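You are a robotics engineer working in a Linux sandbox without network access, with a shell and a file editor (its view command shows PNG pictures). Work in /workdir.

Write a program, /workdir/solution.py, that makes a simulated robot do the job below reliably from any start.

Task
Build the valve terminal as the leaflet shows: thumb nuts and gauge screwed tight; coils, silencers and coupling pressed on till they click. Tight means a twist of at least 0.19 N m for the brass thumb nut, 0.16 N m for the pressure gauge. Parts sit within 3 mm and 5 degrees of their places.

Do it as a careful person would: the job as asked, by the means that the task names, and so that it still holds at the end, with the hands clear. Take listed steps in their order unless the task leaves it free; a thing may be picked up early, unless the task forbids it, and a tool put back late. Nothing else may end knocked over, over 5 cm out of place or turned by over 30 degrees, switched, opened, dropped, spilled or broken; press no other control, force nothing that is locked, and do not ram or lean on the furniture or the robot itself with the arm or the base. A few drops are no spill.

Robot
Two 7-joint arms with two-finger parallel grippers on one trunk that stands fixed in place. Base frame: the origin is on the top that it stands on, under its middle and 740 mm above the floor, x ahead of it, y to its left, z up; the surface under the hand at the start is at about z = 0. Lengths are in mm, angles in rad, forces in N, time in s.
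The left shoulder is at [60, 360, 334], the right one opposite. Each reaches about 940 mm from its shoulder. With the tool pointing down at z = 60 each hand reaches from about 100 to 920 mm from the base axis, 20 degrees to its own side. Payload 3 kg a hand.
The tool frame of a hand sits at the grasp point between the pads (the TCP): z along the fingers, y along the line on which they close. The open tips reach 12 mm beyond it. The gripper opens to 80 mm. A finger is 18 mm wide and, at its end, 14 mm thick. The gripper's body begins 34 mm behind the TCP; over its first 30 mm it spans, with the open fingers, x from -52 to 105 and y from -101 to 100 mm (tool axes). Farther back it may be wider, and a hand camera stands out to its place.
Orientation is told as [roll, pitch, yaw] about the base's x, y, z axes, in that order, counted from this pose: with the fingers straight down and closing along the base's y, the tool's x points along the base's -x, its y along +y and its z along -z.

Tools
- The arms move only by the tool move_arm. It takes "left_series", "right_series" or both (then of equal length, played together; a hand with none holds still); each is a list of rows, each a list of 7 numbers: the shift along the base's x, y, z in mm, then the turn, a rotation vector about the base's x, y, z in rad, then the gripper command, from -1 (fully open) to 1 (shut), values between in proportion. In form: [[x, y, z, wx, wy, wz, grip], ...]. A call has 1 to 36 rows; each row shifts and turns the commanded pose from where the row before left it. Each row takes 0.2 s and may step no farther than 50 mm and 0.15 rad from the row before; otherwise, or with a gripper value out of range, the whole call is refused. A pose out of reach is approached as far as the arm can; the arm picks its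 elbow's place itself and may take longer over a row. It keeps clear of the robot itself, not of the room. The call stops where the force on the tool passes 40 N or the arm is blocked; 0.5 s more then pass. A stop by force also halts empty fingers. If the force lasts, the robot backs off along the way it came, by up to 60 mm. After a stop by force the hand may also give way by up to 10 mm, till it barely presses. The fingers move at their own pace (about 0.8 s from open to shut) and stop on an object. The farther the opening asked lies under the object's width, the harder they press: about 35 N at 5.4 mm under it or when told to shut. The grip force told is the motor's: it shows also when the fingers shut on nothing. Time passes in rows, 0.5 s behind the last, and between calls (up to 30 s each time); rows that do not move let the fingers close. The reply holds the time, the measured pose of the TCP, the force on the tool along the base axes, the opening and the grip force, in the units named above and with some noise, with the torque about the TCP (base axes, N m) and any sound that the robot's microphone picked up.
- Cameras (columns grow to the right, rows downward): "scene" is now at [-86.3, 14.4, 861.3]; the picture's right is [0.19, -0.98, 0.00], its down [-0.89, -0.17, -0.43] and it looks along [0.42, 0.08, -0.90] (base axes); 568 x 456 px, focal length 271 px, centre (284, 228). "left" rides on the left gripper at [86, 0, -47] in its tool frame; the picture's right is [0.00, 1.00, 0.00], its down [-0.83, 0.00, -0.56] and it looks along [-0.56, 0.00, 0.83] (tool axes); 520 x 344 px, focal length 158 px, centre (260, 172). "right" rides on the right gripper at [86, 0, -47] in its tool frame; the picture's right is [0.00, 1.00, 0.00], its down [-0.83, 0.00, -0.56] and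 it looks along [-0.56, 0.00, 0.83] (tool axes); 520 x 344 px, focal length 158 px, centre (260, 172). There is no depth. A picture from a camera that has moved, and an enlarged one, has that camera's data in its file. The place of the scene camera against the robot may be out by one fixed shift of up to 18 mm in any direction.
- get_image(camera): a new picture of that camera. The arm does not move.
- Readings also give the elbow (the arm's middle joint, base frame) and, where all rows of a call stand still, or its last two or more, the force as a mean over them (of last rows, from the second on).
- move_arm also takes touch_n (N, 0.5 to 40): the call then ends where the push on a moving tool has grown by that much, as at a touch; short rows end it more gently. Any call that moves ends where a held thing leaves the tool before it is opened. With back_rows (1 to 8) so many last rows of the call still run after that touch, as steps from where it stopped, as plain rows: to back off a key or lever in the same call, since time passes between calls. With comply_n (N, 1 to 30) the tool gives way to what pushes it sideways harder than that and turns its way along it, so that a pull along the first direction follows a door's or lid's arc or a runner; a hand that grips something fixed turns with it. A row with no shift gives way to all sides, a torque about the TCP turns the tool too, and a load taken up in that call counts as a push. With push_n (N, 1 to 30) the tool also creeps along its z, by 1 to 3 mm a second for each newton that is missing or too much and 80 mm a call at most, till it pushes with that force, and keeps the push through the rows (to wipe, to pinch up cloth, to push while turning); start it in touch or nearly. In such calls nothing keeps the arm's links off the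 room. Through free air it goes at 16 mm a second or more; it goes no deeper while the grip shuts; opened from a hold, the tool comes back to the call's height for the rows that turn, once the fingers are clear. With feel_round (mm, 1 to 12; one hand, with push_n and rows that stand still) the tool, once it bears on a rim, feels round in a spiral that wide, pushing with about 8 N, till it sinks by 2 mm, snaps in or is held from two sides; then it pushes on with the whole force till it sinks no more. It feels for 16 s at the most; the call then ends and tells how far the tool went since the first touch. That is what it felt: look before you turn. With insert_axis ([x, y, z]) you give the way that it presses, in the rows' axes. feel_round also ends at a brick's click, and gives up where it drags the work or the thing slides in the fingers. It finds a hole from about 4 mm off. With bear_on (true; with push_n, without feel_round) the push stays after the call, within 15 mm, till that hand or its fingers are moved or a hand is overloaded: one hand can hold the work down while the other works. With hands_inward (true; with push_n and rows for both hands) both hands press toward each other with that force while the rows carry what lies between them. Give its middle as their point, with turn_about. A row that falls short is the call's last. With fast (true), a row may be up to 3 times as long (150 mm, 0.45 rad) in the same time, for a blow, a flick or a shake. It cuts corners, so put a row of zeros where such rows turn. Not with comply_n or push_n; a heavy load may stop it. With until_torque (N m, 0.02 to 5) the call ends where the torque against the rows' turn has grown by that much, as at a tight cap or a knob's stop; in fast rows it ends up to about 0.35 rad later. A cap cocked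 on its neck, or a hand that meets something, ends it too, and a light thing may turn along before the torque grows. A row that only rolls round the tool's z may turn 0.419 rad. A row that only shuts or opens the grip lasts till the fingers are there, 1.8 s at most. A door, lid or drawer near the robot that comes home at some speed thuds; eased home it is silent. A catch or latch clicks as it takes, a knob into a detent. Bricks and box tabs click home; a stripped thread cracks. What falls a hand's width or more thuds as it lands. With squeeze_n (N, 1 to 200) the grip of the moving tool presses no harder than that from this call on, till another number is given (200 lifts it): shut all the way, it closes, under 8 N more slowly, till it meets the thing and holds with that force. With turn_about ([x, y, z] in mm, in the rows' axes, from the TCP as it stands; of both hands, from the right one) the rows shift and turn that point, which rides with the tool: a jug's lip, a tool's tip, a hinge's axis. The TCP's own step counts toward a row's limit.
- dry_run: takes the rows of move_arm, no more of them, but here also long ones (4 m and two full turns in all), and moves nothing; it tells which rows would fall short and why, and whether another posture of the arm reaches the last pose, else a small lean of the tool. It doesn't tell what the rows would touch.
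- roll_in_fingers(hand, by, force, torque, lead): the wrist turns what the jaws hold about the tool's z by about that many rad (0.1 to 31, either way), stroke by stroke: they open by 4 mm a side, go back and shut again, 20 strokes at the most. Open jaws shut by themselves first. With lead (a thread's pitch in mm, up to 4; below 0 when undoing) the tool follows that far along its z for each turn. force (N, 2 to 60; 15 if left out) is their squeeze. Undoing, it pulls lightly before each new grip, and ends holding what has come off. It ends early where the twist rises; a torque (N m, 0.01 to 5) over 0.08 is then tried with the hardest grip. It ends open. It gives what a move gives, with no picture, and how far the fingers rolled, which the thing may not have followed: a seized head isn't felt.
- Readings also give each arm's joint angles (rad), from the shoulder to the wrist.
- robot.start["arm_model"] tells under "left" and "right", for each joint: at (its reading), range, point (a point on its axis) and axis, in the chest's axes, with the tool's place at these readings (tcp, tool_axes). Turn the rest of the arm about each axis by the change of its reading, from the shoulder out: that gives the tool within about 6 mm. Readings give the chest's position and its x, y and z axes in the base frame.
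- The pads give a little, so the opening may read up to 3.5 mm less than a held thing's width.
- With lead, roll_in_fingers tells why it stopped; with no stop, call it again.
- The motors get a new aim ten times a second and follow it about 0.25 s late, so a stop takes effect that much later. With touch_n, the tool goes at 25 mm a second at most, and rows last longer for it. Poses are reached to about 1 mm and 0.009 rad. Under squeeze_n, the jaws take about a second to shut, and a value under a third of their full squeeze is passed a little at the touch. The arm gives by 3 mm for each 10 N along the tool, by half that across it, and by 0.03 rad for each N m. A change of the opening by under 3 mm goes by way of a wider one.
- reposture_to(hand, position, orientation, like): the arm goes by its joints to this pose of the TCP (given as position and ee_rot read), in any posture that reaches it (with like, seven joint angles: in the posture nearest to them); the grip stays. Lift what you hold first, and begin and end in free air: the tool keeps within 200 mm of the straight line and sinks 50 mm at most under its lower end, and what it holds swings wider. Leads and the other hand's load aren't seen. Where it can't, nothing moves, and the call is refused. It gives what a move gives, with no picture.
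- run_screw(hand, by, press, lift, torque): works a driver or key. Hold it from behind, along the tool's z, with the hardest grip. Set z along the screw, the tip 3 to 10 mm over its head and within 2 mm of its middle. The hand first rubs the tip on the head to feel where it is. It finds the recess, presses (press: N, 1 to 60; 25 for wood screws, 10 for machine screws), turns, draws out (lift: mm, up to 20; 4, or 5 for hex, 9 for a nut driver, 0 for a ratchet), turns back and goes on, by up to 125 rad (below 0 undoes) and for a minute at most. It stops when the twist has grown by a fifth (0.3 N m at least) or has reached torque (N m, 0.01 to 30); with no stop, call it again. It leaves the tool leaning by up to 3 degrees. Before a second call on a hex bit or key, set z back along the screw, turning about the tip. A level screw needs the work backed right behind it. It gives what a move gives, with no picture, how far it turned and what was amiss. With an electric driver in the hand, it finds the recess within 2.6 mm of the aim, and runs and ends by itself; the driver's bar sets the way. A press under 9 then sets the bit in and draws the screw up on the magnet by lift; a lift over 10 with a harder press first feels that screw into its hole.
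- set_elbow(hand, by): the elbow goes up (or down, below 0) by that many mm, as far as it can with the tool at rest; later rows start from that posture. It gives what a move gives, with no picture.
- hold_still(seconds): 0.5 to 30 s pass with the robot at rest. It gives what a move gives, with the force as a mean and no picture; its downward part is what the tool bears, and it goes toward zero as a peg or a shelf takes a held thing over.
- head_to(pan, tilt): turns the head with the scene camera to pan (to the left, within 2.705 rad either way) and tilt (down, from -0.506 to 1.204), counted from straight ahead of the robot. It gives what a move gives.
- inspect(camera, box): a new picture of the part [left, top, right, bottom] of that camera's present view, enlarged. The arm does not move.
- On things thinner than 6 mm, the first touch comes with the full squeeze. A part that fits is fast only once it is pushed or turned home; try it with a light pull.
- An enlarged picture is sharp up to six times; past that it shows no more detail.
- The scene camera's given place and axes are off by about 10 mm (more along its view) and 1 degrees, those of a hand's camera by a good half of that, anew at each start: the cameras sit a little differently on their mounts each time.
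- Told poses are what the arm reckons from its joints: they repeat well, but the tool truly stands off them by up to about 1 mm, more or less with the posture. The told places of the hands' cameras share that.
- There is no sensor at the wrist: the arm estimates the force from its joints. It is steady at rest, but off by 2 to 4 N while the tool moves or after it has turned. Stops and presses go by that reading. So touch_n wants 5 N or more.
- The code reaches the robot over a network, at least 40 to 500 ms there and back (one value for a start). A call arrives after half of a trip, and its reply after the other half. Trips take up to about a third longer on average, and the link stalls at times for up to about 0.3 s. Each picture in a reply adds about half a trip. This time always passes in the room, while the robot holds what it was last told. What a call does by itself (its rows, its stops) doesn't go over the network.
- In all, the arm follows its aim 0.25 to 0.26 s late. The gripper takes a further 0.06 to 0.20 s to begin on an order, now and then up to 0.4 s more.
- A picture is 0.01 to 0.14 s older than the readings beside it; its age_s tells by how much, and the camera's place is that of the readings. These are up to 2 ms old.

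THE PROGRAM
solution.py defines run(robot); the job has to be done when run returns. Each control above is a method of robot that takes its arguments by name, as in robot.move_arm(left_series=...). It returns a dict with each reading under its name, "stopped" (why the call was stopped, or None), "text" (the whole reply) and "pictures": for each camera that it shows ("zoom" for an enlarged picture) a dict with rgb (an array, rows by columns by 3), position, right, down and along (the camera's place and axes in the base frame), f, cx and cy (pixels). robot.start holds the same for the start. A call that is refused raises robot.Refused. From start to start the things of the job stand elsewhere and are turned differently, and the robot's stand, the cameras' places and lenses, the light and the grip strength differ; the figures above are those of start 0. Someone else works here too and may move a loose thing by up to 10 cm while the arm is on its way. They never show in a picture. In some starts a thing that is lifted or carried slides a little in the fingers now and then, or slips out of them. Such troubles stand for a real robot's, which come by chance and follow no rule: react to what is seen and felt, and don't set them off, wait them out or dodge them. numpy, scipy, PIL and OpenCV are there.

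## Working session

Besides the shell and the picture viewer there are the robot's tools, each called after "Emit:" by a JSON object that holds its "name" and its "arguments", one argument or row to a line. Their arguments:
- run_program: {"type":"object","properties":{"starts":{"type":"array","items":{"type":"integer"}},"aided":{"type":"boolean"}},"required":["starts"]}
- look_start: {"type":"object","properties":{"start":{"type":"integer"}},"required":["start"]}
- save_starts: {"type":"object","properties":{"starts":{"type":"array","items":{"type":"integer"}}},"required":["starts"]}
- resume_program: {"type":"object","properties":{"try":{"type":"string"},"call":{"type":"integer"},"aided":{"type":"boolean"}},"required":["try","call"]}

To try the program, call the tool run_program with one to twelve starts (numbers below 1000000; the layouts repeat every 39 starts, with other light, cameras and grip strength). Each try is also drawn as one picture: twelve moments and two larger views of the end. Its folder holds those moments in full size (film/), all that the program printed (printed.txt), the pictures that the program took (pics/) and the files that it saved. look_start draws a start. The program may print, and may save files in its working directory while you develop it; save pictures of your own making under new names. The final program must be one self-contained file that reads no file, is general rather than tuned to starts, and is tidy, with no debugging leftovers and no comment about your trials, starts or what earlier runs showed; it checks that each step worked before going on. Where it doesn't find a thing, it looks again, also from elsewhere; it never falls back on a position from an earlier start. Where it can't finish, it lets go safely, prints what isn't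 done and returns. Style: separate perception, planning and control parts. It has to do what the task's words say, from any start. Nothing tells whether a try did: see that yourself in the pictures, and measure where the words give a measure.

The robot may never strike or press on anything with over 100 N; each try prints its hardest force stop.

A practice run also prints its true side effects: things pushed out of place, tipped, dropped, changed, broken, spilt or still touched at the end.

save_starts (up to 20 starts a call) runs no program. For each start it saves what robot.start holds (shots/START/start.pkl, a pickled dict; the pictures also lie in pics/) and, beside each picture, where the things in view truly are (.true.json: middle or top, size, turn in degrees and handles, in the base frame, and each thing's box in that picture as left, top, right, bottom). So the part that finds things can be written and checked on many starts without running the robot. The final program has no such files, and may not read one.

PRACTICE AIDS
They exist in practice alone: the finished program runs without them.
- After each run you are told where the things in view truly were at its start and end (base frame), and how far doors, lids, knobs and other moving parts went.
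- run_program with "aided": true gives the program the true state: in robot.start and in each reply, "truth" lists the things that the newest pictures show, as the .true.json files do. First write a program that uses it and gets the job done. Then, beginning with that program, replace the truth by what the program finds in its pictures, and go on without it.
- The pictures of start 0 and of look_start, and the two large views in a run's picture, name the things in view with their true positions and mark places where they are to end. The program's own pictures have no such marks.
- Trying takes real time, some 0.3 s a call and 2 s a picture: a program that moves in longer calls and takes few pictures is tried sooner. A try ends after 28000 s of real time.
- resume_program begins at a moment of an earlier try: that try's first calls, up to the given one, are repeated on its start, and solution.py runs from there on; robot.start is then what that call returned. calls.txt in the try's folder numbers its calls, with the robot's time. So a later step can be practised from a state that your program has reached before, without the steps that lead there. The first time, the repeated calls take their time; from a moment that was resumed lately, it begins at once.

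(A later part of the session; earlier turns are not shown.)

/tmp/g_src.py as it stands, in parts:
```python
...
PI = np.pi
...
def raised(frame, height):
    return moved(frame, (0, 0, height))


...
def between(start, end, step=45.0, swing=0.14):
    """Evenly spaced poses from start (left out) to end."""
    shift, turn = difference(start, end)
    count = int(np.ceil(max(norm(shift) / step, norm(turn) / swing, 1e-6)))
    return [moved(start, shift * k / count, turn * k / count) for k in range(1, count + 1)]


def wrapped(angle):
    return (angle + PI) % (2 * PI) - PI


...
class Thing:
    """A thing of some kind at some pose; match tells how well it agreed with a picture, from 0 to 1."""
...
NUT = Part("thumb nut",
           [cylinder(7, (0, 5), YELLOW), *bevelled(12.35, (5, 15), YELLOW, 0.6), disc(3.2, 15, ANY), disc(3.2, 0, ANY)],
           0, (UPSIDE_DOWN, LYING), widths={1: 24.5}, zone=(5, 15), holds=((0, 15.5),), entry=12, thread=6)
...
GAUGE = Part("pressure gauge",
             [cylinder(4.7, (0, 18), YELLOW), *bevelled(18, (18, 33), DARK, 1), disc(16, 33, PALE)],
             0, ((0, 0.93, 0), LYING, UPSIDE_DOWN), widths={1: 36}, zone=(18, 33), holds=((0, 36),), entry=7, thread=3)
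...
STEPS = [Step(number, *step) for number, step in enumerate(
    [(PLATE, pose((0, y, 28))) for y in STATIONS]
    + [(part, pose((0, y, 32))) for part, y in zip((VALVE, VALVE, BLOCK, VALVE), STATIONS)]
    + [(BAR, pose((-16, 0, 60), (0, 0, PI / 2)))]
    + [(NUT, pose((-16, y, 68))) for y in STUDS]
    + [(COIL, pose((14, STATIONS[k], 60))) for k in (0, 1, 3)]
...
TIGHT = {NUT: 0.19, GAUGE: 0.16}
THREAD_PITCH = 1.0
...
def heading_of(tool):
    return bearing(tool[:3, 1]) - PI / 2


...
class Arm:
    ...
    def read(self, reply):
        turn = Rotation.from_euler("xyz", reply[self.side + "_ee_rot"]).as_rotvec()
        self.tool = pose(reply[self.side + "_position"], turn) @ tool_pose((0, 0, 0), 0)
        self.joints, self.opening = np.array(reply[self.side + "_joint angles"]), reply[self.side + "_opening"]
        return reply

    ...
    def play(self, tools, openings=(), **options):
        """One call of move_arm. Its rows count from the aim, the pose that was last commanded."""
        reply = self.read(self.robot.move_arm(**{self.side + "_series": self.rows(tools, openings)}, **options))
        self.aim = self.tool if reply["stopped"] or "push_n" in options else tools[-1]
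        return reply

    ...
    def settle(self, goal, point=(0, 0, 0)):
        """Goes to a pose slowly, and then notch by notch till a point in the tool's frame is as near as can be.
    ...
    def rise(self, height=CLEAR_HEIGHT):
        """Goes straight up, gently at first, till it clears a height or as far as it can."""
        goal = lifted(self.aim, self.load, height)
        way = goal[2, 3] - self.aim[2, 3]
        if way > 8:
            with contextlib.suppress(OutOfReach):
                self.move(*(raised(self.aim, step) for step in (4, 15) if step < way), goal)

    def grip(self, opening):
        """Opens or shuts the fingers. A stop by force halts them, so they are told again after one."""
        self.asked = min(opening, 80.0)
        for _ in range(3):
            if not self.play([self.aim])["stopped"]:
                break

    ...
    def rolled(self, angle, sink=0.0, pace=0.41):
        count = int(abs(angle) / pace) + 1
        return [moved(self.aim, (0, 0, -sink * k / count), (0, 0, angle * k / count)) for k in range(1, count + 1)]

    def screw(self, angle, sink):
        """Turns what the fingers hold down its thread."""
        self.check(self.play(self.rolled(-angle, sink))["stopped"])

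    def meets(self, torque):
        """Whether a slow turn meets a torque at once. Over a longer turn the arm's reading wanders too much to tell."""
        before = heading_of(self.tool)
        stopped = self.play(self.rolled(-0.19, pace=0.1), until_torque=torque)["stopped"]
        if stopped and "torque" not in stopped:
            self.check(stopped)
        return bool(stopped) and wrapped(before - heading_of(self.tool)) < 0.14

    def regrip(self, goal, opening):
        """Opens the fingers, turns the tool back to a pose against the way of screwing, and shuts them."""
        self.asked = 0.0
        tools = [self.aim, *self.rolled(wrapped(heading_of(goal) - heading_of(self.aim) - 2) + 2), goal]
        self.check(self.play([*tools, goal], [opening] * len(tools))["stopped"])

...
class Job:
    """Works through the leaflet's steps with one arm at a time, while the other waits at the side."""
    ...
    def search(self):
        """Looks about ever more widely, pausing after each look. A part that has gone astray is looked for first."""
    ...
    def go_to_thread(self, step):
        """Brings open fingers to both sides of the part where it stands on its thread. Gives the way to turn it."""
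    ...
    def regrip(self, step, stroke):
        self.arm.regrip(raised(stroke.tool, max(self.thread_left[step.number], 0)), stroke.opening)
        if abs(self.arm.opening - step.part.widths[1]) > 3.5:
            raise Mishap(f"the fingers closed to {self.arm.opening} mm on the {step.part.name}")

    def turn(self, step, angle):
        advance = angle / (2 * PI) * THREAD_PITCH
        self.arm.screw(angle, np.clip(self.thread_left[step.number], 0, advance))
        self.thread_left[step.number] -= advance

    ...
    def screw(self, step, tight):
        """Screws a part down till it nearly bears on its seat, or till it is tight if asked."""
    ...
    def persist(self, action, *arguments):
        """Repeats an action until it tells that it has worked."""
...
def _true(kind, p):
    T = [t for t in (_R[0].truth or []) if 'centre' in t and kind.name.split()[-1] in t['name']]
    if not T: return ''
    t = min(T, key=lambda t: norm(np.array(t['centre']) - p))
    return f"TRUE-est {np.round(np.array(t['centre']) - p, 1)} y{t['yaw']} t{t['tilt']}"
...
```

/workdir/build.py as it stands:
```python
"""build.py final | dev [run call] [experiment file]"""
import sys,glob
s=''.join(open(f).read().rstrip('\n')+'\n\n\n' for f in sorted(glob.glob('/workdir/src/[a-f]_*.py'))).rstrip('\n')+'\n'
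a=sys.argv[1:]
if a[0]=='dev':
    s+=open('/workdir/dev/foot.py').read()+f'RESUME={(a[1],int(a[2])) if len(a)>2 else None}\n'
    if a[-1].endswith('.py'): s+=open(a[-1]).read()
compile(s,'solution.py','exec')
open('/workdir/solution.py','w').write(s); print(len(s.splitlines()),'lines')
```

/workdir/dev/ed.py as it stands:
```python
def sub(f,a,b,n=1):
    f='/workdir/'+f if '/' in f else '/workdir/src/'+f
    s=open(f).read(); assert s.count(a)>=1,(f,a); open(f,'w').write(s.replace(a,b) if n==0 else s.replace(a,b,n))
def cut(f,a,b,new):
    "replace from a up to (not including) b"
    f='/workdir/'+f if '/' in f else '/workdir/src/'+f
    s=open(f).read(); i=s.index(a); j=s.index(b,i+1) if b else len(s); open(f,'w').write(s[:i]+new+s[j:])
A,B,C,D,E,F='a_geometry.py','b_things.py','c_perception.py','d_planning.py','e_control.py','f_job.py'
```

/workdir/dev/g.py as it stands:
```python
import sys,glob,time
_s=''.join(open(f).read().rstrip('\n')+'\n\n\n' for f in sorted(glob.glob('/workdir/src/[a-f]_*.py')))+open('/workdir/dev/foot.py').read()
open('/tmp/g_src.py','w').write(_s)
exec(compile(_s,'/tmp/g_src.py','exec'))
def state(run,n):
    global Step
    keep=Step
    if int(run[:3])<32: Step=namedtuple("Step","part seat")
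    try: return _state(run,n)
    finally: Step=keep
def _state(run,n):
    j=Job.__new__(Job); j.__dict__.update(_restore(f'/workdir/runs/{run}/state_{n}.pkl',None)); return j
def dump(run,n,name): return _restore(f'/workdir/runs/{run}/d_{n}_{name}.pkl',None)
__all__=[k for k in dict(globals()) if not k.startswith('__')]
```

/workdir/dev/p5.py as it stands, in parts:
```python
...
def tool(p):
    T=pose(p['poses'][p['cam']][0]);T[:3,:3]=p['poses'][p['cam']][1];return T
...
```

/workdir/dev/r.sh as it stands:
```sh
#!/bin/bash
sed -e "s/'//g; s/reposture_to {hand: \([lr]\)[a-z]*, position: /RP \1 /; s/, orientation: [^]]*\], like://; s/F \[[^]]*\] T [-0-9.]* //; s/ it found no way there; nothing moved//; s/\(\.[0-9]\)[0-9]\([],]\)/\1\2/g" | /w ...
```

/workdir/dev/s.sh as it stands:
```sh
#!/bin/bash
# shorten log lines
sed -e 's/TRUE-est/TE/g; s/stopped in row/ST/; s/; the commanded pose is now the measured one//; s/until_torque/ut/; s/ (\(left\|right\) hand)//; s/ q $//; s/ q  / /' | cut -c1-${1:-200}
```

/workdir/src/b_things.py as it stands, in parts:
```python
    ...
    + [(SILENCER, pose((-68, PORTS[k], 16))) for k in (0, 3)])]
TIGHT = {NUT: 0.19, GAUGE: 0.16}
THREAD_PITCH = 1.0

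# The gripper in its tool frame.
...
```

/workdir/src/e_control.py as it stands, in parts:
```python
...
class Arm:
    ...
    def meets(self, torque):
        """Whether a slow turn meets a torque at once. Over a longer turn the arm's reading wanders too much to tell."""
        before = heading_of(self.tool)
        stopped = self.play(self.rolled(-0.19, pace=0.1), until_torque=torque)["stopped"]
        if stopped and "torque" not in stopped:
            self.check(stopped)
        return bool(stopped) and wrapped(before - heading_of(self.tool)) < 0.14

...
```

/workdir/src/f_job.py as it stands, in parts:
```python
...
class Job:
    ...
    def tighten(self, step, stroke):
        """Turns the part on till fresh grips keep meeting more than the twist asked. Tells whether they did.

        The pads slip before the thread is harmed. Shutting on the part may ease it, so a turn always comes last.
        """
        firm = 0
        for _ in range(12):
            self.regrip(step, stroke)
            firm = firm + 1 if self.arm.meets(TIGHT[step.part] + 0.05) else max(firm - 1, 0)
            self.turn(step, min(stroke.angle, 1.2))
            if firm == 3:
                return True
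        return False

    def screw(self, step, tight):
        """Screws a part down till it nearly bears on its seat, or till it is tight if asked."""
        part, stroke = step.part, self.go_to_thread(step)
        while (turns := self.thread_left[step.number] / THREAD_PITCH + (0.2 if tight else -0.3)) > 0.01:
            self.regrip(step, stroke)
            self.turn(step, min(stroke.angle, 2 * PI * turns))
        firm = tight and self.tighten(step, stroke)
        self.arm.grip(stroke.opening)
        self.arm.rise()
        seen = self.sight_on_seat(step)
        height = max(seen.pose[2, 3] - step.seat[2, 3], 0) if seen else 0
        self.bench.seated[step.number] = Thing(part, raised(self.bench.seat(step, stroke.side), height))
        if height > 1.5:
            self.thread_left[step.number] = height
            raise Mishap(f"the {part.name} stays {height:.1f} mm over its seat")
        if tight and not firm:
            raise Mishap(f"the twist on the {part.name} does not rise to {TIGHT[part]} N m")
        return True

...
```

```bash
cd /workdir && cat > dev/x9.py <<'EOF'
def experiment(robot):
    J=Job(robot)
    def yaw(arm,kind):
        robot.inspect(camera=arm.side,box=[160,110,360,300]); return _true(kind,arm.tool[:3,3])[-11:-3]
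    def T(): return robot.hold_still(seconds=.5)[arm.side+'_wrist_torque'][2]
    step=STEPS[10]
    stroke=J.go_to_thread(step); arm=J.arm
    print('X open',[T() for _ in range(4)])
    J.regrip(step,stroke)
    print('X force',robot.hold_still(seconds=.5)[arm.side+'_gripper_force'],yaw(arm,NUT),[T() for _ in range(6)])
    print('X',[t for t in robot.truth if 'nut' in t['name']][0])
    for sq in (4,8,12,16,22,30,200):
        arm.play([arm.aim]*2,squeeze_n=200)
        arm.play(arm.rolled(0.5,0,.2)); y0=yaw(arm,NUT)
        arm.grip(stroke.opening); arm.play(arm.rolled(-.4)+[stroke.tool]); arm.asked=0
        r0=arm.play([arm.aim]*8,squeeze_n=sq)
        r=arm.play(arm.rolled(-1.2,0,.2)); y1=yaw(arm,NUT); t=[r[arm.side+'_wrist_torque'][2],T(),T()]
        arm.grip(stroke.opening)
        print('X sq',sq,r[arm.side+'_gripper_force'],r[arm.side+'_opening'],y0,y1,r0[arm.side+'_wrist_torque'][2],t,T(),yaw(arm,NUT))
        arm.regrip(stroke.tool,stroke.opening)
    for h in (0,-3,3,6):
        out=[]
        for k in range(4):
            arm.regrip(raised(stroke.tool,h),stroke.opening)
            r=arm.play(arm.rolled(-.5,0,.26)); t=r[arm.side+'_wrist_torque'][2]; o=arm.opening
            arm.grip(stroke.opening); out.append(f'{t-T():.2f}({o})')
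        print('X h',h,out,yaw(arm,NUT))
    arm.regrip(stroke.tool,stroke.opening)
    for tq in (.19,.3,.6):
        arm.regrip(stroke.tool,stroke.opening); arm.play(arm.rolled(-1.5,0)); arm.play(arm.rolled(0.5,0,.2)); y0=yaw(arm,NUT)
        r=arm.read(robot.roll_in_fingers(hand=arm.side,by=3,force=30,torque=tq,lead=1)); arm.aim=arm.tool
        print('X roll',tq,[l for l in r['text'].split('\n') if not l.startswith(('left','right','chest','head p','time','stops'))],y0,yaw(arm,NUT))
    arm.grip(stroke.opening); arm.rise()
EOF
python build.py dev 032_start40 549 dev/x9.py
```

```text
2335 lines
```

Emit:
{"name": "resume_program", "arguments": {
  "try": "032_start40",
  "call": 549,
  "aided": true
}}

```text
start 40: the program ran to its end; ended at 1236 s after 204 calls; force stops 0; side effects: none; picture: runs/033_start40/film.png
truly, at the start (base frame, mm): seal plate middle [287.0, 193.0, 12.0], turned -85.0 degrees; solenoid valve middle [234.0, 100.0, 26.0], turned -147.0 degrees; seal plate middle [280.0, 254.0, 12.0], turned -90.0 degrees; solenoid valve middle [410.0, 174.0, 26.0], turned 129.0 degrees; seal plate middle [277.0, 309.0, 12.0], turned -87.0 degrees; blanking block middle [510.0, 205.0, 14.0], turned 27.0 degrees; seal plate middle [280.0, 366.0, 12.0], turned -90.0 degrees; solenoid valve middle [412.0, 294.0, 26.0], turned -149.0 degrees; clamp bar middle [341.0, -162.0, 4.0], turned 180.0 degrees; brass thumb nut middle [160.0, -222.0, 8.0], turned -6.0 degrees; brass thumb nut middle [423.0, -230.0, 8.0], turned -15.0 degrees; valve coil middle [449.0, 53.0, 14.0], turned -123.0 degrees; valve coil middle [487.0, -61.0, 14.0], turned -156.0 degrees; valve coil middle [406.0, 372.0, 14.0], turned 97.0 degrees; pressure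 gauge middle [382.0, -290.0, 17.0], turned 161.0 degrees; silencer middle [480.0, -123.0, 23.0], turned -117.0 degrees
truly, at the end (base frame, mm): seal plate middle [355.0, 66.0, 30.0], turned 90.0 degrees; solenoid valve middle [355.0, 66.0, 57.0], turned -90.0 degrees; seal plate middle [355.0, 22.0, 30.0], turned -90.0 degrees; solenoid valve middle [355.0, -66.0, 57.0], turned -90.0 degrees; seal plate middle [355.0, -22.0, 30.0], turned 90.0 degrees; blanking block middle [355.0, -22.0, 46.0], turned 90.0 degrees; seal plate middle [355.0, -66.0, 30.0], turned -90.0 degrees; solenoid valve middle [355.0, 22.0, 57.0], turned -89.0 degrees; clamp bar middle [339.0, 0.0, 64.0], turned 90.0 degrees; brass thumb nut middle [339.0, -108.0, 75.0], turned 16.0 degrees; brass thumb nut middle [339.0, 108.0, 75.0], turned -44.0 degrees; valve coil middle [449.0, 53.0, 14.0], turned -123.0 degrees; valve coil middle [487.0, -61.0, 14.0], turned -156.0 degrees; valve coil middle [406.0, 372.0, 14.0], turned 97.0 degrees; pressure gauge middle [382.0, -290.0, 17.0], turned 161.0 degrees; silencer middle [480.0, -123.0, 23.0], turned -117.0 degrees
```

```bash
cd /workdir; grep -h '^X' runs/033_start40/out.txt | cut -c1-420
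```

```text
X open [-0.09, -0.12, -0.11, -0.13]
X force 21.2 6] y15.0 [0.09, 0.06, -0.02, 0.01, 0.06, 0.06]
X {'name': 'brass thumb nut', 'centre': [339.0, -108.0, 75.0], 'size': [25.0, 25.0, 15.0], 'yaw': 15.0, 'tilt': 0, 'foot_top_z': [68.0, 83.0]}
X sq 4 4.5 24.9 6] y15.0 1] y15.0 0.04 [-0.12, -0.11, -0.13] -0.08  ] y15.0
X sq 8 8.5 24.9 3] y15.0 2] y15.0 -0.2 [0.08, -0.04, 0.0] -0.09 2] y15.0
X sq 12 12.5 24.6 5] y15.0 1] y15.0 -0.04 [-0.05, -0.01, -0.05] -0.15  ] y15.0
X sq 16 15.2 24.4 6] y15.0 1] y15.0 0.01 [-0.19, -0.18, -0.22] -0.23 6] y15.0
X sq 22 20.9 24.4 3] y15.0 9] y15.0 0.01 [-0.03, -0.03, -0.18] -0.1 7] y15.0
X sq 30 20.4 24.4 5] y16.0 1] y16.0 0.09 [-0.11, -0.16, -0.21] -0.2 4] y16.0
X sq 200 20.9 24.4 2] y16.0 1] y16.0 -0.06 [0.01, 0.01, 0.01] -0.01  ] y16.0
X h 0 ['0.21(24.1)', '0.15(24.1)', '-0.14(23.8)', '0.12(24.1)'] 6] y16.0
X h -3 ['0.13(24.1)', '0.09(24.1)', '0.16(24.1)', '0.15(24.1)'] 4] y16.0
X h 3 ['0.12(24.1)', '0.18(23.8)', '0.27(23.8)', '0.11(23.8)'] 8] y16.0
X h 6 ['0.16(23.5)', '0.11(23.5)', '0.16(23.5)', '0.18(23.5)'] 7] y16.0
X roll 0.19 ['fingers rolled: 1.047', 'strokes: 4', 'stopped: the twist at the wrist rose to the torque asked for']  ] y16.0  ] y16.0
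X roll 0.3 ['fingers rolled: 3.002', 'strokes: 2']  ] y16.0 1] y16.0
X roll 0.6 ['fingers rolled: 3.002', 'strokes: 2'] 2] y16.0 6] y16.0
```

```bash
cd /workdir && cat > dev/t70.py <<'EOF'
import sys,re,glob,numpy as np
for f in sorted(glob.glob(f'/workdir/runs/{sys.argv[1]}*/out.txt')):
    seq={}; op=[]
    for l in open(f):
        m=re.match(r'fit_seated: (nut|gauge)\(([-\d.]+),([-\d.]+).*TRUE.* y(\S+) t(\d+)',l)
        if m: seq.setdefault((m[1],round(float(m[3])/30)),[]).append(float(m[4]))
        if 'until_torque: 0.24' in l: op.append(float(re.search(r' o (\S+)',l)[1]))
    print(f.split('/')[-2],f'{np.mean(op):.2f}' if op else '',[(k[0],v[0],v[-1],(v[0]-v[-1]+180)%360-180) for k,v in seq.items()])
EOF
python dev/t70.py 032; python dev/t70.py 028
```

```text
032_start39 23.45 [('nut', -77.0, -177.0, 100.0), ('nut', -173.0, -167.0, -6.0), ('gauge', 173.0, 173.0, 0.0)]
032_start40 24.04 [('nut', 14.0, -44.0, 58.0), ('nut', 7.0, 15.0, -8.0)]
032_start41 23.65 [('nut', -176.0, 80.0, 104.0), ('nut', -137.0, -130.0, -7.0), ('gauge', 126.0, 125.0, 1.0)]
032_start51 23.67 [('nut', 71.0, 175.0, -104.0), ('nut', 61.0, -78.0, 139.0)]
032_start52 23.75 [('nut', -110.0, 152.0, 98.0), ('nut', 146.0, 146.0, 0.0), ('gauge', -130.0, -130.0, 0.0)]
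032_start55 23.92 [('nut', 114.0, 20.0, 94.0), ('nut', 106.0, 125.0, -19.0), ('gauge', 42.0, 43.0, -1.0)]
032_start57 23.71 [('nut', -9.0, -101.0, 92.0), ('nut', -57.0, -41.0, -16.0), ('gauge', 146.0, 145.0, 1.0)]
032_start82 23.60 [('nut', -87.0, 172.0, 101.0), ('nut', -125.0, -117.0, -8.0), ('gauge', 8.0, 8.0, 0.0)]
028_start39  [('nut', -77.0, -157.0, 80.0), ('nut', 164.0, -174.0, -22.0), ('gauge', 174.0, 109.0, 65.0)]
028_start40  []
028_start41  [('nut', -175.0, 85.0, 100.0), ('nut', -137.0, -114.0, -23.0), ('gauge', 125.0, 176.0, -51.0)]
028_start42  [('nut', -109.0, -177.0, 68.0), ('nut', -70.0, -62.0, -8.0), ('gauge', 158.0, 167.0, -9.0)]
028_start46  [('nut', 141.0, 130.0, 11.0), ('nut', 71.0, 88.0, -17.0), ('gauge', -43.0, -37.0, -6.0)]
028_start48 34.40 [('nut', 64.0, -30.0, 94.0), ('nut', -143.0, -129.0, -14.0), ('gauge', 37.0, 42.0, -5.0)]
028_start55  []
028_start56  []
028_start58 34.30 [('nut', 153.0, 144.0, 9.0), ('nut', -146.0, -129.0, -17.0), ('gauge', 66.0, 71.0, -5.0)]
028_start82  [('nut', -52.0, 55.0, -107.0)]
028_start88  [('nut', -34.0, -135.0, 101.0), ('nut', -103.0, -91.0, -12.0), ('gauge', 147.0, 149.0, -2.0)]
028_start93 34.40 [('nut', 135.0, 94.0, 41.0), ('nut', 168.0, -167.0, -25.0), ('gauge', 22.0, 23.0, -1.0)]
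```

```bash
cd /workdir && grep -n '^==' runs/032_start41/out.txt | sed -n 11,15p; cat > dev/x10.py <<'EOF'
def experiment(robot):
    J=Job(robot)
    def yaws():
        robot.inspect(camera=J.arm.side,box=[0,0,520,344])
        return [(t['centre'][1],t['yaw']) for t in robot.truth if 'nut' in t['name']]
    def R(): return robot.hold_still(seconds=.5)
    J.screw(STEPS[10],False); print('X down',yaws())
    for sq in (4,7,10,14,18,22,28,35,200):
        for step in (STEPS[10],STEPS[9]):
            stroke=J.go_to_thread(step); arm=J.arm; J.thread_left[step.number]=0
            arm.asked=0; arm.play([arm.aim]*8,squeeze_n=sq)
            r=arm.play(arm.rolled(-min(stroke.angle,3.6),0,.25)); s=arm.side
            arm.grip(stroke.opening)
            print('X sq',sq,step.number,r[s+'_gripper_force'],r[s+'_opening'],round(r[s+'_wrist_torque'][2]-R()[s+'_wrist_torque'][2],2),end=' ')
            arm.rise(); print('X ->',yaws())
    stroke=J.go_to_thread(step); arm=J.arm; s=arm.side
    for sq in (10,21,10,21,200):
        arm.grip(stroke.opening); arm.settle(raised(stroke.tool,7)); arm.asked=0; arm.play([arm.aim]*8,squeeze_n=sq); out=[]
        for k in range(5):
            r=arm.play(between(arm.aim,raised(arm.aim,-2),1)); out.append((r[s+'_position'][2],r[s+'_force'][2]))
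        arm.aim=arm.tool; arm.grip(stroke.opening)
        print('X push',sq,out,R()[s+'_force'][2])
    arm.rise()
EOF
N=$(grep '^==' runs/032_start41/out.txt | grep 'screw 11' | head -1 | awk '{print $7}'); echo $N; python build.py dev 032_start41 $N dev/x10.py
```

```text
395:== screw 10 thumb nut call 298 t519
426:== put_on 10 thumb nut call 326 t606
455:== screw 11 thumb nut call 347 t642
495:== screw 11 thumb nut call 384 t748
571:== screw 11 thumb nut call 454 t893
347
2325 lines
```

Emit:
{"name": "resume_program", "arguments": {
  "try": "032_start41",
  "call": 347,
  "aided": true
}}

```text
start 41: the program ran to its end; ended at 1280 s after 298 calls; force stops 1, the hardest at 43 N; side effects: none; picture: runs/034_start41/film.png
truly, at the start (base frame, mm): seal plate middle [280.0, 198.0, 12.0], turned -90.0 degrees; solenoid valve middle [368.0, 211.0, 26.0], turned 25.0 degrees; seal plate middle [280.0, 260.0, 12.0], turned -84.0 degrees; solenoid valve middle [559.0, 295.0, 26.0], turned 149.0 degrees; seal plate middle [276.0, 317.0, 12.0], turned -91.0 degrees; blanking block middle [538.0, 183.0, 14.0], turned 168.0 degrees; seal plate middle [275.0, 360.0, 12.0], turned -87.0 degrees; solenoid valve middle [401.0, 436.0, 26.0], turned 11.0 degrees; clamp bar middle [174.0, -146.0, 4.0], turned -100.0 degrees; brass thumb nut middle [390.0, -204.0, 8.0], turned -140.0 degrees; brass thumb nut middle [438.0, 75.0, 8.0], turned 157.0 degrees; valve coil middle [217.0, 206.0, 14.0], turned 83.0 degrees; valve coil middle [462.0, 217.0, 14.0], turned -156.0 degrees; valve coil middle [457.0, 353.0, 14.0], turned -29.0 degrees; pressure gauge middle [221.0, -160.0, 17.0], turned 72.0 degrees; silencer middle [303.0, -311.0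, 23.0], turned -36.0 degrees
truly, at the end (base frame, mm): seal plate middle [355.0, -66.0, 30.0], turned -90.0 degrees; solenoid valve middle [355.0, 66.0, 57.0], turned -90.0 degrees; seal plate middle [355.0, 66.0, 30.0], turned 90.0 degrees; solenoid valve middle [355.0, -66.0, 57.0], turned -90.0 degrees; seal plate middle [355.0, 22.0, 30.0], turned -90.0 degrees; blanking block middle [355.0, -22.0, 46.0], turned 90.0 degrees; seal plate middle [355.0, -22.0, 30.0], turned 90.0 degrees; solenoid valve middle [355.0, 22.0, 58.0], turned -91.0 degrees; clamp bar middle [339.0, -1.0, 64.0], turned -90.0 degrees; brass thumb nut middle [339.0, 108.0, 75.0], turned 130.0 degrees; brass thumb nut middle [339.0, -108.0, 75.0], turned -103.0 degrees; valve coil middle [217.0, 206.0, 14.0], turned 83.0 degrees; valve coil middle [462.0, 217.0, 14.0], turned -156.0 degrees; valve coil middle [457.0, 353.0, 14.0], turned -29.0 degrees; pressure gauge middle [221.0, -160.0, 17.0], turned 72.0 degrees; silencer middle [303.0, -311.0, 23.0], turned -36.0 degrees
```

```bash
cd /workdir; grep -h -o 'X .*' runs/034_start41/out.txt | sed 's/  #.*//' | cut -c1-200
```

```text
X down [(108.0, -73.0), (-108.0, -26.0)]
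X sq 4 10 4.4 24.5 0.1 
X -> [(108.0, -73.0), (-108.0, -93.0)]
X sq 4 9 4.8 24.7 0.03 
X -> [(108.0, -165.0), (-108.0, -93.0)]
X sq 7 10 7.0 24.2 0.07 
X -> [(108.0, -165.0), (-108.0, -93.0)]
X sq 7 9 8.7 24.7 0.0 
X -> [(108.0, 171.0), (-108.0, -93.0)]
X sq 10 10 7.6 24.2 0.08 
X -> [(108.0, 171.0), (-108.0, -93.0)]
X sq 10 9 9.2 24.5 0.03 
X -> [(108.0, 162.0), (-108.0, -93.0)]
X sq 14 10 10.5 24.0 0.02 
X -> [(108.0, 162.0), (-108.0, -93.0)]
X sq 14 9 11.2 24.0 -0.03 
X -> [(108.0, 155.0), (-108.0, -93.0)]
X sq 18 10 15.7 24.0 0.09 
X -> [(108.0, 155.0), (-108.0, -94.0)]
X sq 18 9 18.5 24.2 -0.07 
X -> [(108.0, 149.0), (-108.0, -94.0)]
X sq 22 10 18.4 24.0 0.17 
X -> [(108.0, 149.0), (-108.0, -94.0)]
X sq 22 9 21.8 24.2 -0.07 
X -> [(108.0, 146.0), (-108.0, -94.0)]
X sq 28 10 24.4 23.8 0.12 
X -> [(108.0, 146.0), (-108.0, -95.0)]
X sq 28 9 23.1 24.5 0.06 
X -> [(108.0, 142.0), (-108.0, -95.0)]
X sq 35 10 34.0 23.8 -0.02 
X -> [(108.0, 142.0), (-108.0, -98.0)]
X sq 35 9 33.8 24.0 0.18 
X -> [(108.0, 137.0), (-108.0, -98.0)]
X sq 200 10 42.5 23.8 0.07 
X -> [(108.0, 137.0), (-108.0, -103.0)]
X sq 200 9 43.4 23.5 0.37 
X -> [(108.0, 130.0), (-108.0, -103.0)]
X push 10 [(90.1, 6.8), (88.4, 9.1), (85.7, 5.7), (84.1, 5.4), (82.1, 6.4)] 1.2
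X push 21 [(89.5, 10.5), (88.8, 14.6), (88.3, 24.0), (84.4, 11.7), (82.8, 12.3)] -0.2
X push 10 [(89.5, 6.0), (87.3, 7.3), (85.7, 7.1), (83.3, 7.2), (81.7, 7.1)] -0.2
X push 21 [(90.1, 9.1), (88.8, 15.2), (86.0, 11.8), (84.0, 10.8), (82.5, 11.4)] -1.0
X push 200 [(90.9, 17.4), (89.6, 23.0), (88.9, 27.2), (88.8, 0.7), (88.8, 14.7)] 0.7
```

```bash
cd /workdir && cat > dev/x11.py <<'EOF'
def experiment(robot):
    J=Job(robot)
    def yaw(kind):
        robot.inspect(camera=arm.side,box=[160,110,360,300]); return _true(kind,arm.tool[:3,3])[-11:-3]
    def T(r): return r[arm.side+'_wrist_torque'][2]
    def wind(d,n,h=0):
        arm.asked=stroke.opening; t0=T(arm.play([arm.aim,raised(stroke.tool,h)])); arm.asked=0; ts=[T(arm.play([arm.aim]))]
        for k in range(n): ts.append(T(arm.play(arm.rolled(-d))))
        arm.asked=stroke.opening; t1=T(arm.play([arm.aim]))
        print('X wind',d,f'{t0-t1:.2f} |',' '.join(f'{t-t1:.2f}' for t in ts))
    def probes(th,pace,rows,n,h=0):
        out=[]
        for k in range(n):
            arm.regrip(raised(stroke.tool,h),stroke.opening); b=heading_of(arm.tool)
            s=arm.play(arm.rolled(-pace*rows*.999,0,pace),until_torque=th)['stopped']
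            out.append(f"{wrapped(b-heading_of(arm.tool)):.2f}{'S' if s else '-'}")
        print('X probes',th,pace,rows,*out)
    for step in (STEPS[10],STEPS[9]):
        stroke=J.go_to_thread(step); arm=J.arm
        for d in (.01,.01,.01,.02,.02,.04): wind(d,6)
        probes(.19,.012,10,6); probes(.19,.03,6,6)
        print('X',yaw(NUT)); arm.grip(stroke.opening); arm.rise()
    step=STEPS[14]
    J.bench.seated+=[Thing(s.part,J.bench.frame@s.seat) for s in STEPS[11:14]]
    J.persist(J.put_on,step); robot.limit=1e9
    stroke=J.go_to_thread(step); arm=J.arm
    for d in (.01,.01,.02,.04): wind(d,5,3)
    probes(.16,.012,10,4,3); probes(.16,.03,6,4,3)
    print('X',yaw(GAUGE))
    while (turns:=J.thread_left[14]-.15)>.01:
        J.regrip(step,stroke); J.turn(step,min(stroke.angle,2*PI*turns))
    print('X',yaw(GAUGE)); J.regrip(step,stroke)
    for d in (.01,.02,.04,.08): wind(d,4); print('X',yaw(GAUGE))
    arm.rise()
EOF
python build.py dev 032_start40 549 dev/x11.py
```

```text
2336 lines
```

Emit:
{"name": "resume_program", "arguments": {
  "try": "032_start40",
  "call": 549,
  "aided": true
}}

```text
start 40: the program ran to its end; ended at 1351 s after 300 calls; force stops 0; side effects: none; picture: runs/035_start40/film.png
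truly, at the start (base frame, mm): seal plate middle [287.0, 193.0, 12.0], turned -85.0 degrees; solenoid valve middle [234.0, 100.0, 26.0], turned -147.0 degrees; seal plate middle [280.0, 254.0, 12.0], turned -90.0 degrees; solenoid valve middle [410.0, 174.0, 26.0], turned 129.0 degrees; seal plate middle [277.0, 309.0, 12.0], turned -87.0 degrees; blanking block middle [510.0, 205.0, 14.0], turned 27.0 degrees; seal plate middle [280.0, 366.0, 12.0], turned -90.0 degrees; solenoid valve middle [412.0, 294.0, 26.0], turned -149.0 degrees; clamp bar middle [341.0, -162.0, 4.0], turned 180.0 degrees; brass thumb nut middle [160.0, -222.0, 8.0], turned -6.0 degrees; brass thumb nut middle [423.0, -230.0, 8.0], turned -15.0 degrees; valve coil middle [449.0, 53.0, 14.0], turned -123.0 degrees; valve coil middle [487.0, -61.0, 14.0], turned -156.0 degrees; valve coil middle [406.0, 372.0, 14.0], turned 97.0 degrees; pressure gauge middle [382.0, -290.0, 17.0], turned 161.0 degrees; silencer middle [480.0, -123.0, 23.0], turned -117.0 degrees
truly, at the end (base frame, mm): seal plate middle [355.0, 66.0, 30.0], turned 90.0 degrees; solenoid valve middle [355.0, 66.0, 57.0], turned -90.0 degrees; seal plate middle [355.0, 22.0, 30.0], turned -90.0 degrees; solenoid valve middle [355.0, -66.0, 57.0], turned -90.0 degrees; seal plate middle [355.0, -22.0, 30.0], turned 90.0 degrees; blanking block middle [355.0, -22.0, 46.0], turned 90.0 degrees; seal plate middle [355.0, -66.0, 30.0], turned -90.0 degrees; solenoid valve middle [355.0, 22.0, 57.0], turned -89.0 degrees; clamp bar middle [339.0, 0.0, 64.0], turned 90.0 degrees; brass thumb nut middle [339.0, -108.0, 75.0], turned 15.0 degrees; valve coil middle [406.0, 372.0, 14.0], turned 97.0 degrees; pressure gauge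 middle [287.0, -30.0, 38.0], turned -161.0 degrees; silencer middle [480.0, -123.0, 23.0], turned -117.0 degrees; silencer middle [301.0, -274.0, 23.0], turned 50.0 degrees; hose coupling middle [180.0, -24.0, 17.0], turned -179.0 degrees; valve leaflet middle [622.0, -55.0, 133.0], turned -90.0 degrees
```

```bash
cd /workdir; grep -h -E '^X |^trying|Error' runs/035_start40/out.txt | cut -c1-200
```

```text
X wind 0.01 0.00 | -0.03 0.16 0.08 0.15 0.08 0.09 0.09
X wind 0.01 0.07 | 0.09 0.18 0.17 0.26 0.31 0.16 0.14
X wind 0.01 -0.18 | -0.15 0.04 0.05 0.19 0.16 0.15 0.15
X wind 0.02 0.12 | 0.07 0.36 0.32 0.28 0.21 0.26 0.11
X wind 0.02 0.11 | 0.11 0.33 0.21 0.26 0.13 0.14 0.12
X wind 0.04 0.01 | 0.03 0.11 0.13 0.03 -0.02 0.04 0.00
X probes 0.19 0.012 10 -0.00S 0.11- 0.11- 0.01S 0.11- 0.11-
X probes 0.19 0.03 6 0.03S 0.01S 0.01S 0.00S 0.17- 0.01S
X 1] y15.0
X wind 0.01 0.17 | 0.15 0.12 0.12 0.04 0.15 0.13 0.08
X wind 0.01 -0.13 | -0.05 -0.01 0.02 0.10 0.17 0.17 0.14
X wind 0.01 -0.01 | -0.05 0.02 0.00 -0.04 0.07 0.12 0.22
X wind 0.02 0.10 | 0.04 0.04 0.11 0.10 0.17 0.13 0.19
X wind 0.02 -0.07 | -0.10 -0.02 -0.09 -0.04 0.04 0.11 0.21
X wind 0.04 -0.24 | -0.11 -0.11 0.03 0.09 0.02 0.00 0.11
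X probes 0.19 0.012 10 0.09S 0.11- 0.11- 0.11S 0.11- 0.11-
X probes 0.19 0.03 6 0.07S 0.08S 0.07S 0.12S 0.07S 0.08S
X ] y-44.0
X wind 0.01 0.05 | 0.03 0.15 0.12 0.07 0.08 0.05
X wind 0.01 -0.01 | -0.01 0.08 0.07 0.12 0.09 0.06
X wind 0.02 -0.03 | 0.07 0.14 0.03 0.10 0.05 -0.03
X wind 0.04 -0.04 | -0.10 -0.10 -0.17 -0.02 -0.07 0.00
X probes 0.16 0.012 10 0.10S 0.04S 0.07S 0.12-
X probes 0.16 0.03 6 0.17- 0.18- 0.18- 0.19S
X ] y117.0
X  y-161.0
X wind 0.01 -0.08 | -0.08 0.14 0.32 0.47 0.39
X  y-161.0
X wind 0.02 0.08 | 0.03 0.45 0.28 0.33 0.23
X  y-161.0
X wind 0.04 0.05 | 0.05 0.43 0.22 0.42 0.41
X  y-161.0
X wind 0.08 -0.05 | -0.08 0.34 0.46 0.57 0.35
X  y-161.0
```

```bash
cd /workdir/dev && grep -l -i crack ../runs/0[23]*/out.txt; cat > e1.py <<'EOF'
from ed import *
sub(B,'''TIGHT = {NUT: 0.19, GAUGE: 0.16}
''','''TIGHT = {NUT: 0.19, GAUGE: 0.16}
GIVE = {NUT: 0.5, GAUGE: 0.06}  # how far a part may have to be screwed on after it has met its seat
''')
sub(E,"self.rolled(-0.19, pace=0.1)","self.rolled(-0.179, pace=0.03)")
sub(E,"< 0.14\n","< 0.13\n")
cut(F,"        firm = 0\n","    def screw(self, step, tight):",'''        firm = 0
        for _ in range(10):
            self.regrip(step, stroke)
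            met = self.arm.meets(TIGHT[step.part])
            self.turn(step, min(stroke.angle, 0.15 if met else 0.8))
            firm = firm + 1 if met else max(firm - 0.5, 0)
            if firm >= 2:
                return True
        return False

''')
sub(F,"while (turns := self.thread_left[step.number] / THREAD_PITCH + (0.2 if tight else -0.3)) > 0.01:","while (way := self.thread_left[step.number] + (GIVE[part] if tight else -0.3)) > 0.01:")
sub(F,"2 * PI * turns))","2 * PI * way / THREAD_PITCH))")
EOF
python e1.py; cd ..; sed -n 455,530p runs/032_start51/out.txt | grep -v -e reposture -e 'dry ok' | dev/r.sh 230
```

```text
take_stock: coupling(341.1,-674.9,0.0 y137.5 t0.0 m0.91) nut(55.4,-487.2,0.0 y112.4 t0.0 m0.93) cpu0.6
plan: thumb nut of 1: right cost 10.9 nut(55.4,-487.2,0.0 y112.4 t0.0 m0.93) [55.4,-492.2,20.6 h-90 l-56] w24.5 o42.5 c0.0 cpu0.9
  #350 t561  {right: 30} [55.1, -492.0, 122.2] [-0.007, 0.984, -1.581] o 42.9 q [-2.1, -0.1, 0.5, 2.9, 0.0, 1.3, -0.0]
  #351 inspect right [160, 186, 370, 325]
take_stock: nut(55.4,-487.0,-0.0 y112.3 t0.0 m0.98) 
plan: thumb nut of 1: right cost 10.8 nut(55.4,-487.0,-0.0 y112.3 t0.0 m0.98) [55.4,-492.0,20.6 h-90 l-56] w24.5 o42.5 c0.0 cpu0.6
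  #352 t564  {right: 4} [54.4, -491.7, 39.8] [-0.007, 0.987, -1.578] o 42.9
  #353 inspect right [187, 206, 352, 314]
fit[fetch]: nut(55.4,-487.0,-0.0 y112.3 t0.0 m0.98) -> nut(55.3,-487.2,0.0 y113.6 t0.0 m0.91)  TE [-0.3  0.2  0.5] y-163.0 t0
fit[fetch]: nut(55.3,-487.2,0.0 y113.6 t0.0 m0.91) -> nut(55.3,-487.1,0.0 y113.4 t0.0 m0.97)  TE [-0.3  0.1  0.5] y-163.0 t0
  #354 t565  {right: 1} [54.4, -491.7, 40.3] [-0.007, 0.983, -1.578] o 42.9
  #355 t567  {right: 6, touch_n: 8} [54.5, -491.9, 20.3] [-0.007, 0.983, -1.576] o 42.9
  #356 t568  {right: 1, touch_n: 8} [54.4, -491.8, 20.4] [-0.007, 0.983, -1.576] o 42.9
  #357 t569  {right: 1, touch_n: 8} [54.4, -491.8, 20.4] [-0.007, 0.983, -1.576] o 42.9
  #358 t570  {right: 1, touch_n: 8} [54.4, -491.8, 20.4] [-0.007, 0.983, -1.576] o 42.9
  #359 t572  {right: 1} [54.6, -491.8, 20.3] [-0.023, 0.983, -1.5] o 23.6
  #360 t573  {right: 5} [55.5, -491.6, 122.2] [-0.021, 0.979, -1.588] o 0.0
trying again: the right arm was stopped: stopped: the held thing left the tool
  #362 t575  {right: 1} [55.2, -491.3, 122.2] [-0.023, 0.983, -1.5] o 7.9
  #363 t576  {right: 1} [55.2, -491.3, 122.2] [-0.023, 0.983, -1.5] o 7.9
  #365 t584  {right: 32} [55.6, -691.7, 220.1] [0.001, -0.007, 1.576] o 80.0 q [-1.4, -0.5, -0.2, 2.9, -0.2, 0.8, -3.0]
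  #366 inspect right [80, 125, 304, 273]
  #367 inspect right [221, 125, 445, 273]
take_stock: nut(4.4,-491.3,-0.0 y93.2 t0.0 m0.96) cpu1.2
plan: thumb nut of 1: right cost 11.7 nut(4.4,-491.3,-0.0 y93.2 t0.0 m0.96) [3.2,-495.8,15.8 h-105 l-50] w24.5 o42.5 c0.0 cpu1.6
  #369 t595  {right: 31} [3.1, -496.4, 118.1] [-0.012, 0.941, -1.848] o 42.0 q [-2.1, -0.0, 0.2, 2.9, -0.0, 1.2, -0.0]
  #370 inspect right [142, 170, 400, 340]
take_stock: nut(3.6,-485.5,-0.0 y83.8 t0.0 m1.00) 
plan: thumb nut of 1: right cost 11.9 nut(3.6,-485.5,-0.0 y83.8 t0.0 m1.00) [2.3,-490.3,20.6 h-105 l-56] w24.5 o42.5 c0.0 cpu1.0
  #371 t598  {right: 4} [2.3, -490.1, 40.3] [0.002, 0.982, -1.832] o 42.0
  #372 inspect right [197, 211, 340, 305]
fit[fetch]: nut(3.6,-485.5,-0.0 y83.8 t0.0 m1.00) -> nut(3.7,-485.7,-0.0 y95.3 t0.0 m0.98)  TE [ 0.3 -0.3  0.5] y-13.0 t180
fit[fetch]: nut(3.7,-485.7,-0.0 y95.3 t0.0 m0.98) -> nut(3.6,-485.6,-0.0 y107.3 t0.0 m1.00)  TE [ 0.4 -0.4  0.5] y-13.0 t180
  #373 t599  {right: 1} [2.3, -490.2, 40.6] [0.002, 0.977, -1.833] o 42.0
  #374 t601  {right: 6, touch_n: 8} [2.5, -490.4, 20.8] [0.002, 0.979, -1.833] o 42.0
  #375 t603  {right: 1} [2.5, -490.5, 20.8] [0.002, 0.977, -1.833] o 23.1
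  #376 t605  {right: 5} [2.5, -490.4, 122.6] [0.0, 0.9, -1.833] o 23.1
trying again: the right arm was stopped: stopped: the held thing left the tool
  #380 t611  {right: 1} [264.5, -482.1, 124.4] [0.032, 0.974, -0.059] o 7.9
  #381 t612  {right: 1} [264.5, -482.1, 124.4] [0.032, 0.974, -0.059] o 7.9
  #383 t618  {right: 28} [359.8, -536.8, 169.8] [0.0, 0.0, 2.6] o 79.3 q [-0.1, -0.3, -0.5, 2.9, -0.3, 0.6, -3.0]
  #384 inspect right [29, 0, 255, 149]
  #385 inspect right [29, 143, 255, 292]
  #386 inspect right [210, 0, 435, 149]
  #387 inspect right [210, 143, 435, 292]
take_stock: coupling(340.8,-675.1,-0.0 y147.0 t0.0 m0.85) nut(229.5,-505.0,-0.0 y156.9 t0.0 m0.90) cpu2.1
plan: thumb nut of 1: right cost 11.1 nut(229.5,-505.0,-0.0 y156.9 t0.0 m0.90) [229.5,-505.0,15.5 h-180 l0] w24.5 o42.5 c0.0 cpu3.6
  #393 t636  {right: 1} [229.2, -505.4, 117.5] [0.002, 0.0, 3.136] o 42.4
  #394 inspect right [169, 93, 359, 219]
take_stock: nut(227.4,-502.8,-0.0 y166.9 t0.0 m0.71) 
plan: thumb nut of 1: right cost 11.7 nut(227.4,-502.8,-0.0 y166.9 t0.0 m0.71) [227.4,-502.8,15.5 h-180 l0] w24.5 o42.5 c0.0 cpu3.4
  #395 t642  {right: 4} [226.5, -503.1, 34.8] [0.004, -0.003, 3.134] o 42.4
  #396 inspect right [196, 174, 345, 272]
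fit[fetch]: nut(227.4,-502.8,-0.0 y166.9 t0.0 m0.71) -> nut(229.2,-503.2,-0.0 y163.5 t0.0 m0.50)  TE [-5.2  0.2  0.5] y109.0 t180
fit[fetch]: nut(229.2,-503.2,-0.0 y163.5 t0.0 m0.50) -> nut(228.6,-502.9,-0.0 y160.9 t0.0 m0.55)  TE [-4.6 -0.1  0.5] y109.0 t180
  #397 t644  {right: 1} [227.7, -503.3, 34.8] [0.002, 0.0, 3.136] o 42.4
  #398 t645  {right: 5, touch_n: 8} [228.0, -503.6, 15.7] [0.002, 0.0, 3.136] o 42.4
  #399 t646  {right: 1, touch_n: 8} [227.3, -502.7, 15.7] [0.002, 0.0, 3.136] o 42.4
  #400 t647  {right: 1, touch_n: 8} [227.4, -502.8, 15.6] [0.002, 0.0, -3.138] o 42.4
  #401 t648  {right: 1, touch_n: 8} [228.0, -502.8, 15.5] [0.002, 0.0, -3.138] o 42.4
  #402 t649  {right: 1} [228.0, -502.7, 15.5] [0.002, 0.0, -3.138] o 23.6
  #403 t652  {right: 5} [228.2, -502.5, 117.3] [0.002, -0.002, -3.138] o 23.6
```

```bash
cd /workdir && cat dev/v.py; ls runs/032_start51/d_3[3-9]* runs/032_start51/d_4[0-2]* | xargs -n1 basename | tr '\n' ' '; grep -n '^def \|^class \|    def ' src/c_perception.py
```

```text
# v.py RUN n:name ... -> m.png of the views in the dumps
from g import *
from u import grid, show
ims=[]
for a in sys.argv[2:]:
    n,name=a.split(':'); d=dump(sys.argv[1],n,name)
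    def find(x):
        if isinstance(x,View): return [x]
        if isinstance(x,(list,tuple)): return [v for y in x for v in find(y)]
        return []
    for v in find(d):
        im=np.array(v._args[0]['rgb']).astype(np.uint8).copy(); cv2.putText(im,n,(3,16),0,.6,(255,0,0),2); ims.append(im)
show(grid(ims,min(3,len(ims))))
d_342_seated.pkl d_348_stock.pkl d_351_stock.pkl d_353_fetch.pkl d_367_stock.pkl d_370_stock.pkl d_372_fetch.pkl d_387_stock.pkl d_394_stock.pkl d_396_fetch.pkl d_409_load.pkl d_419_seated.pkl 5:def colour_shares(colours):
15:def camera_pose(picture):
23:class View:
26:    def __init__(self, picture, correction, screens):
42:    def sample(self, points):
55:def expected_edges(kind, eye, grain):
71:def hidden(points, eye, things):
80:def find_edges(view, kind, frame, reach, others=()):
94:    def likeness(wanted, other):
115:def fit_pose(views, thing, leeway, others=(), axes=np.eye(3), reach=4.0, pivot=None):
141:def best_first(scored):
149:class Ground:
156:    def __init__(self, views, low, high, height=0.0):
174:    def point(self, cells):
178:    def along_sight(self, points, z):
183:    def widened(self, mask, by):
187:    def render(self, thing):
197:    def shows(self, points):
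203:    def explain(self, thing, margin=2.5):
211:    def score(self, thing, seed=None):
242:    def polish(self, thing, swing):
251:    def seeds(self, colour):
268:    def holes(self, mask):
272:    def readings(self, seed, kinds, floors):
293:    def recognise(self, kinds, floors, judge):
314:def find_manifold(views, low, high, yaws):
338:def find_leaflet(ground, manifold):
352:def usual_leaflet(manifold):
357:def calibrate(views, sightings, manifold, manifold_leeway):
366:    def unpack(values):
369:    def misses(values, matches):
374:    def rough_match(view, sighting):
378:    def edge_match(view, frame, reach):
394:def calibrate_closely(views, sightings, manifold):
408:def best_fit(views, readings, others, least):
415:def fit_load(views, tool, load):
429:def fit_seated(views, thing, others):
440:class Bench:
443:    def __init__(self, frames):
451:    def fix(self, thing):
457:    def things(self):
460:    def seat(self, step, side):
463:    def on_seat(self, step):
466:    def built(self):
469:    def in_view(self, ground, points):
472:    def has_room_for(self, thing):
476:    def take_stock(self, views, points):
486:        def shown(thing):
489:        def judge(readings):
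520:    def floors(self, kind, point, slack):
```

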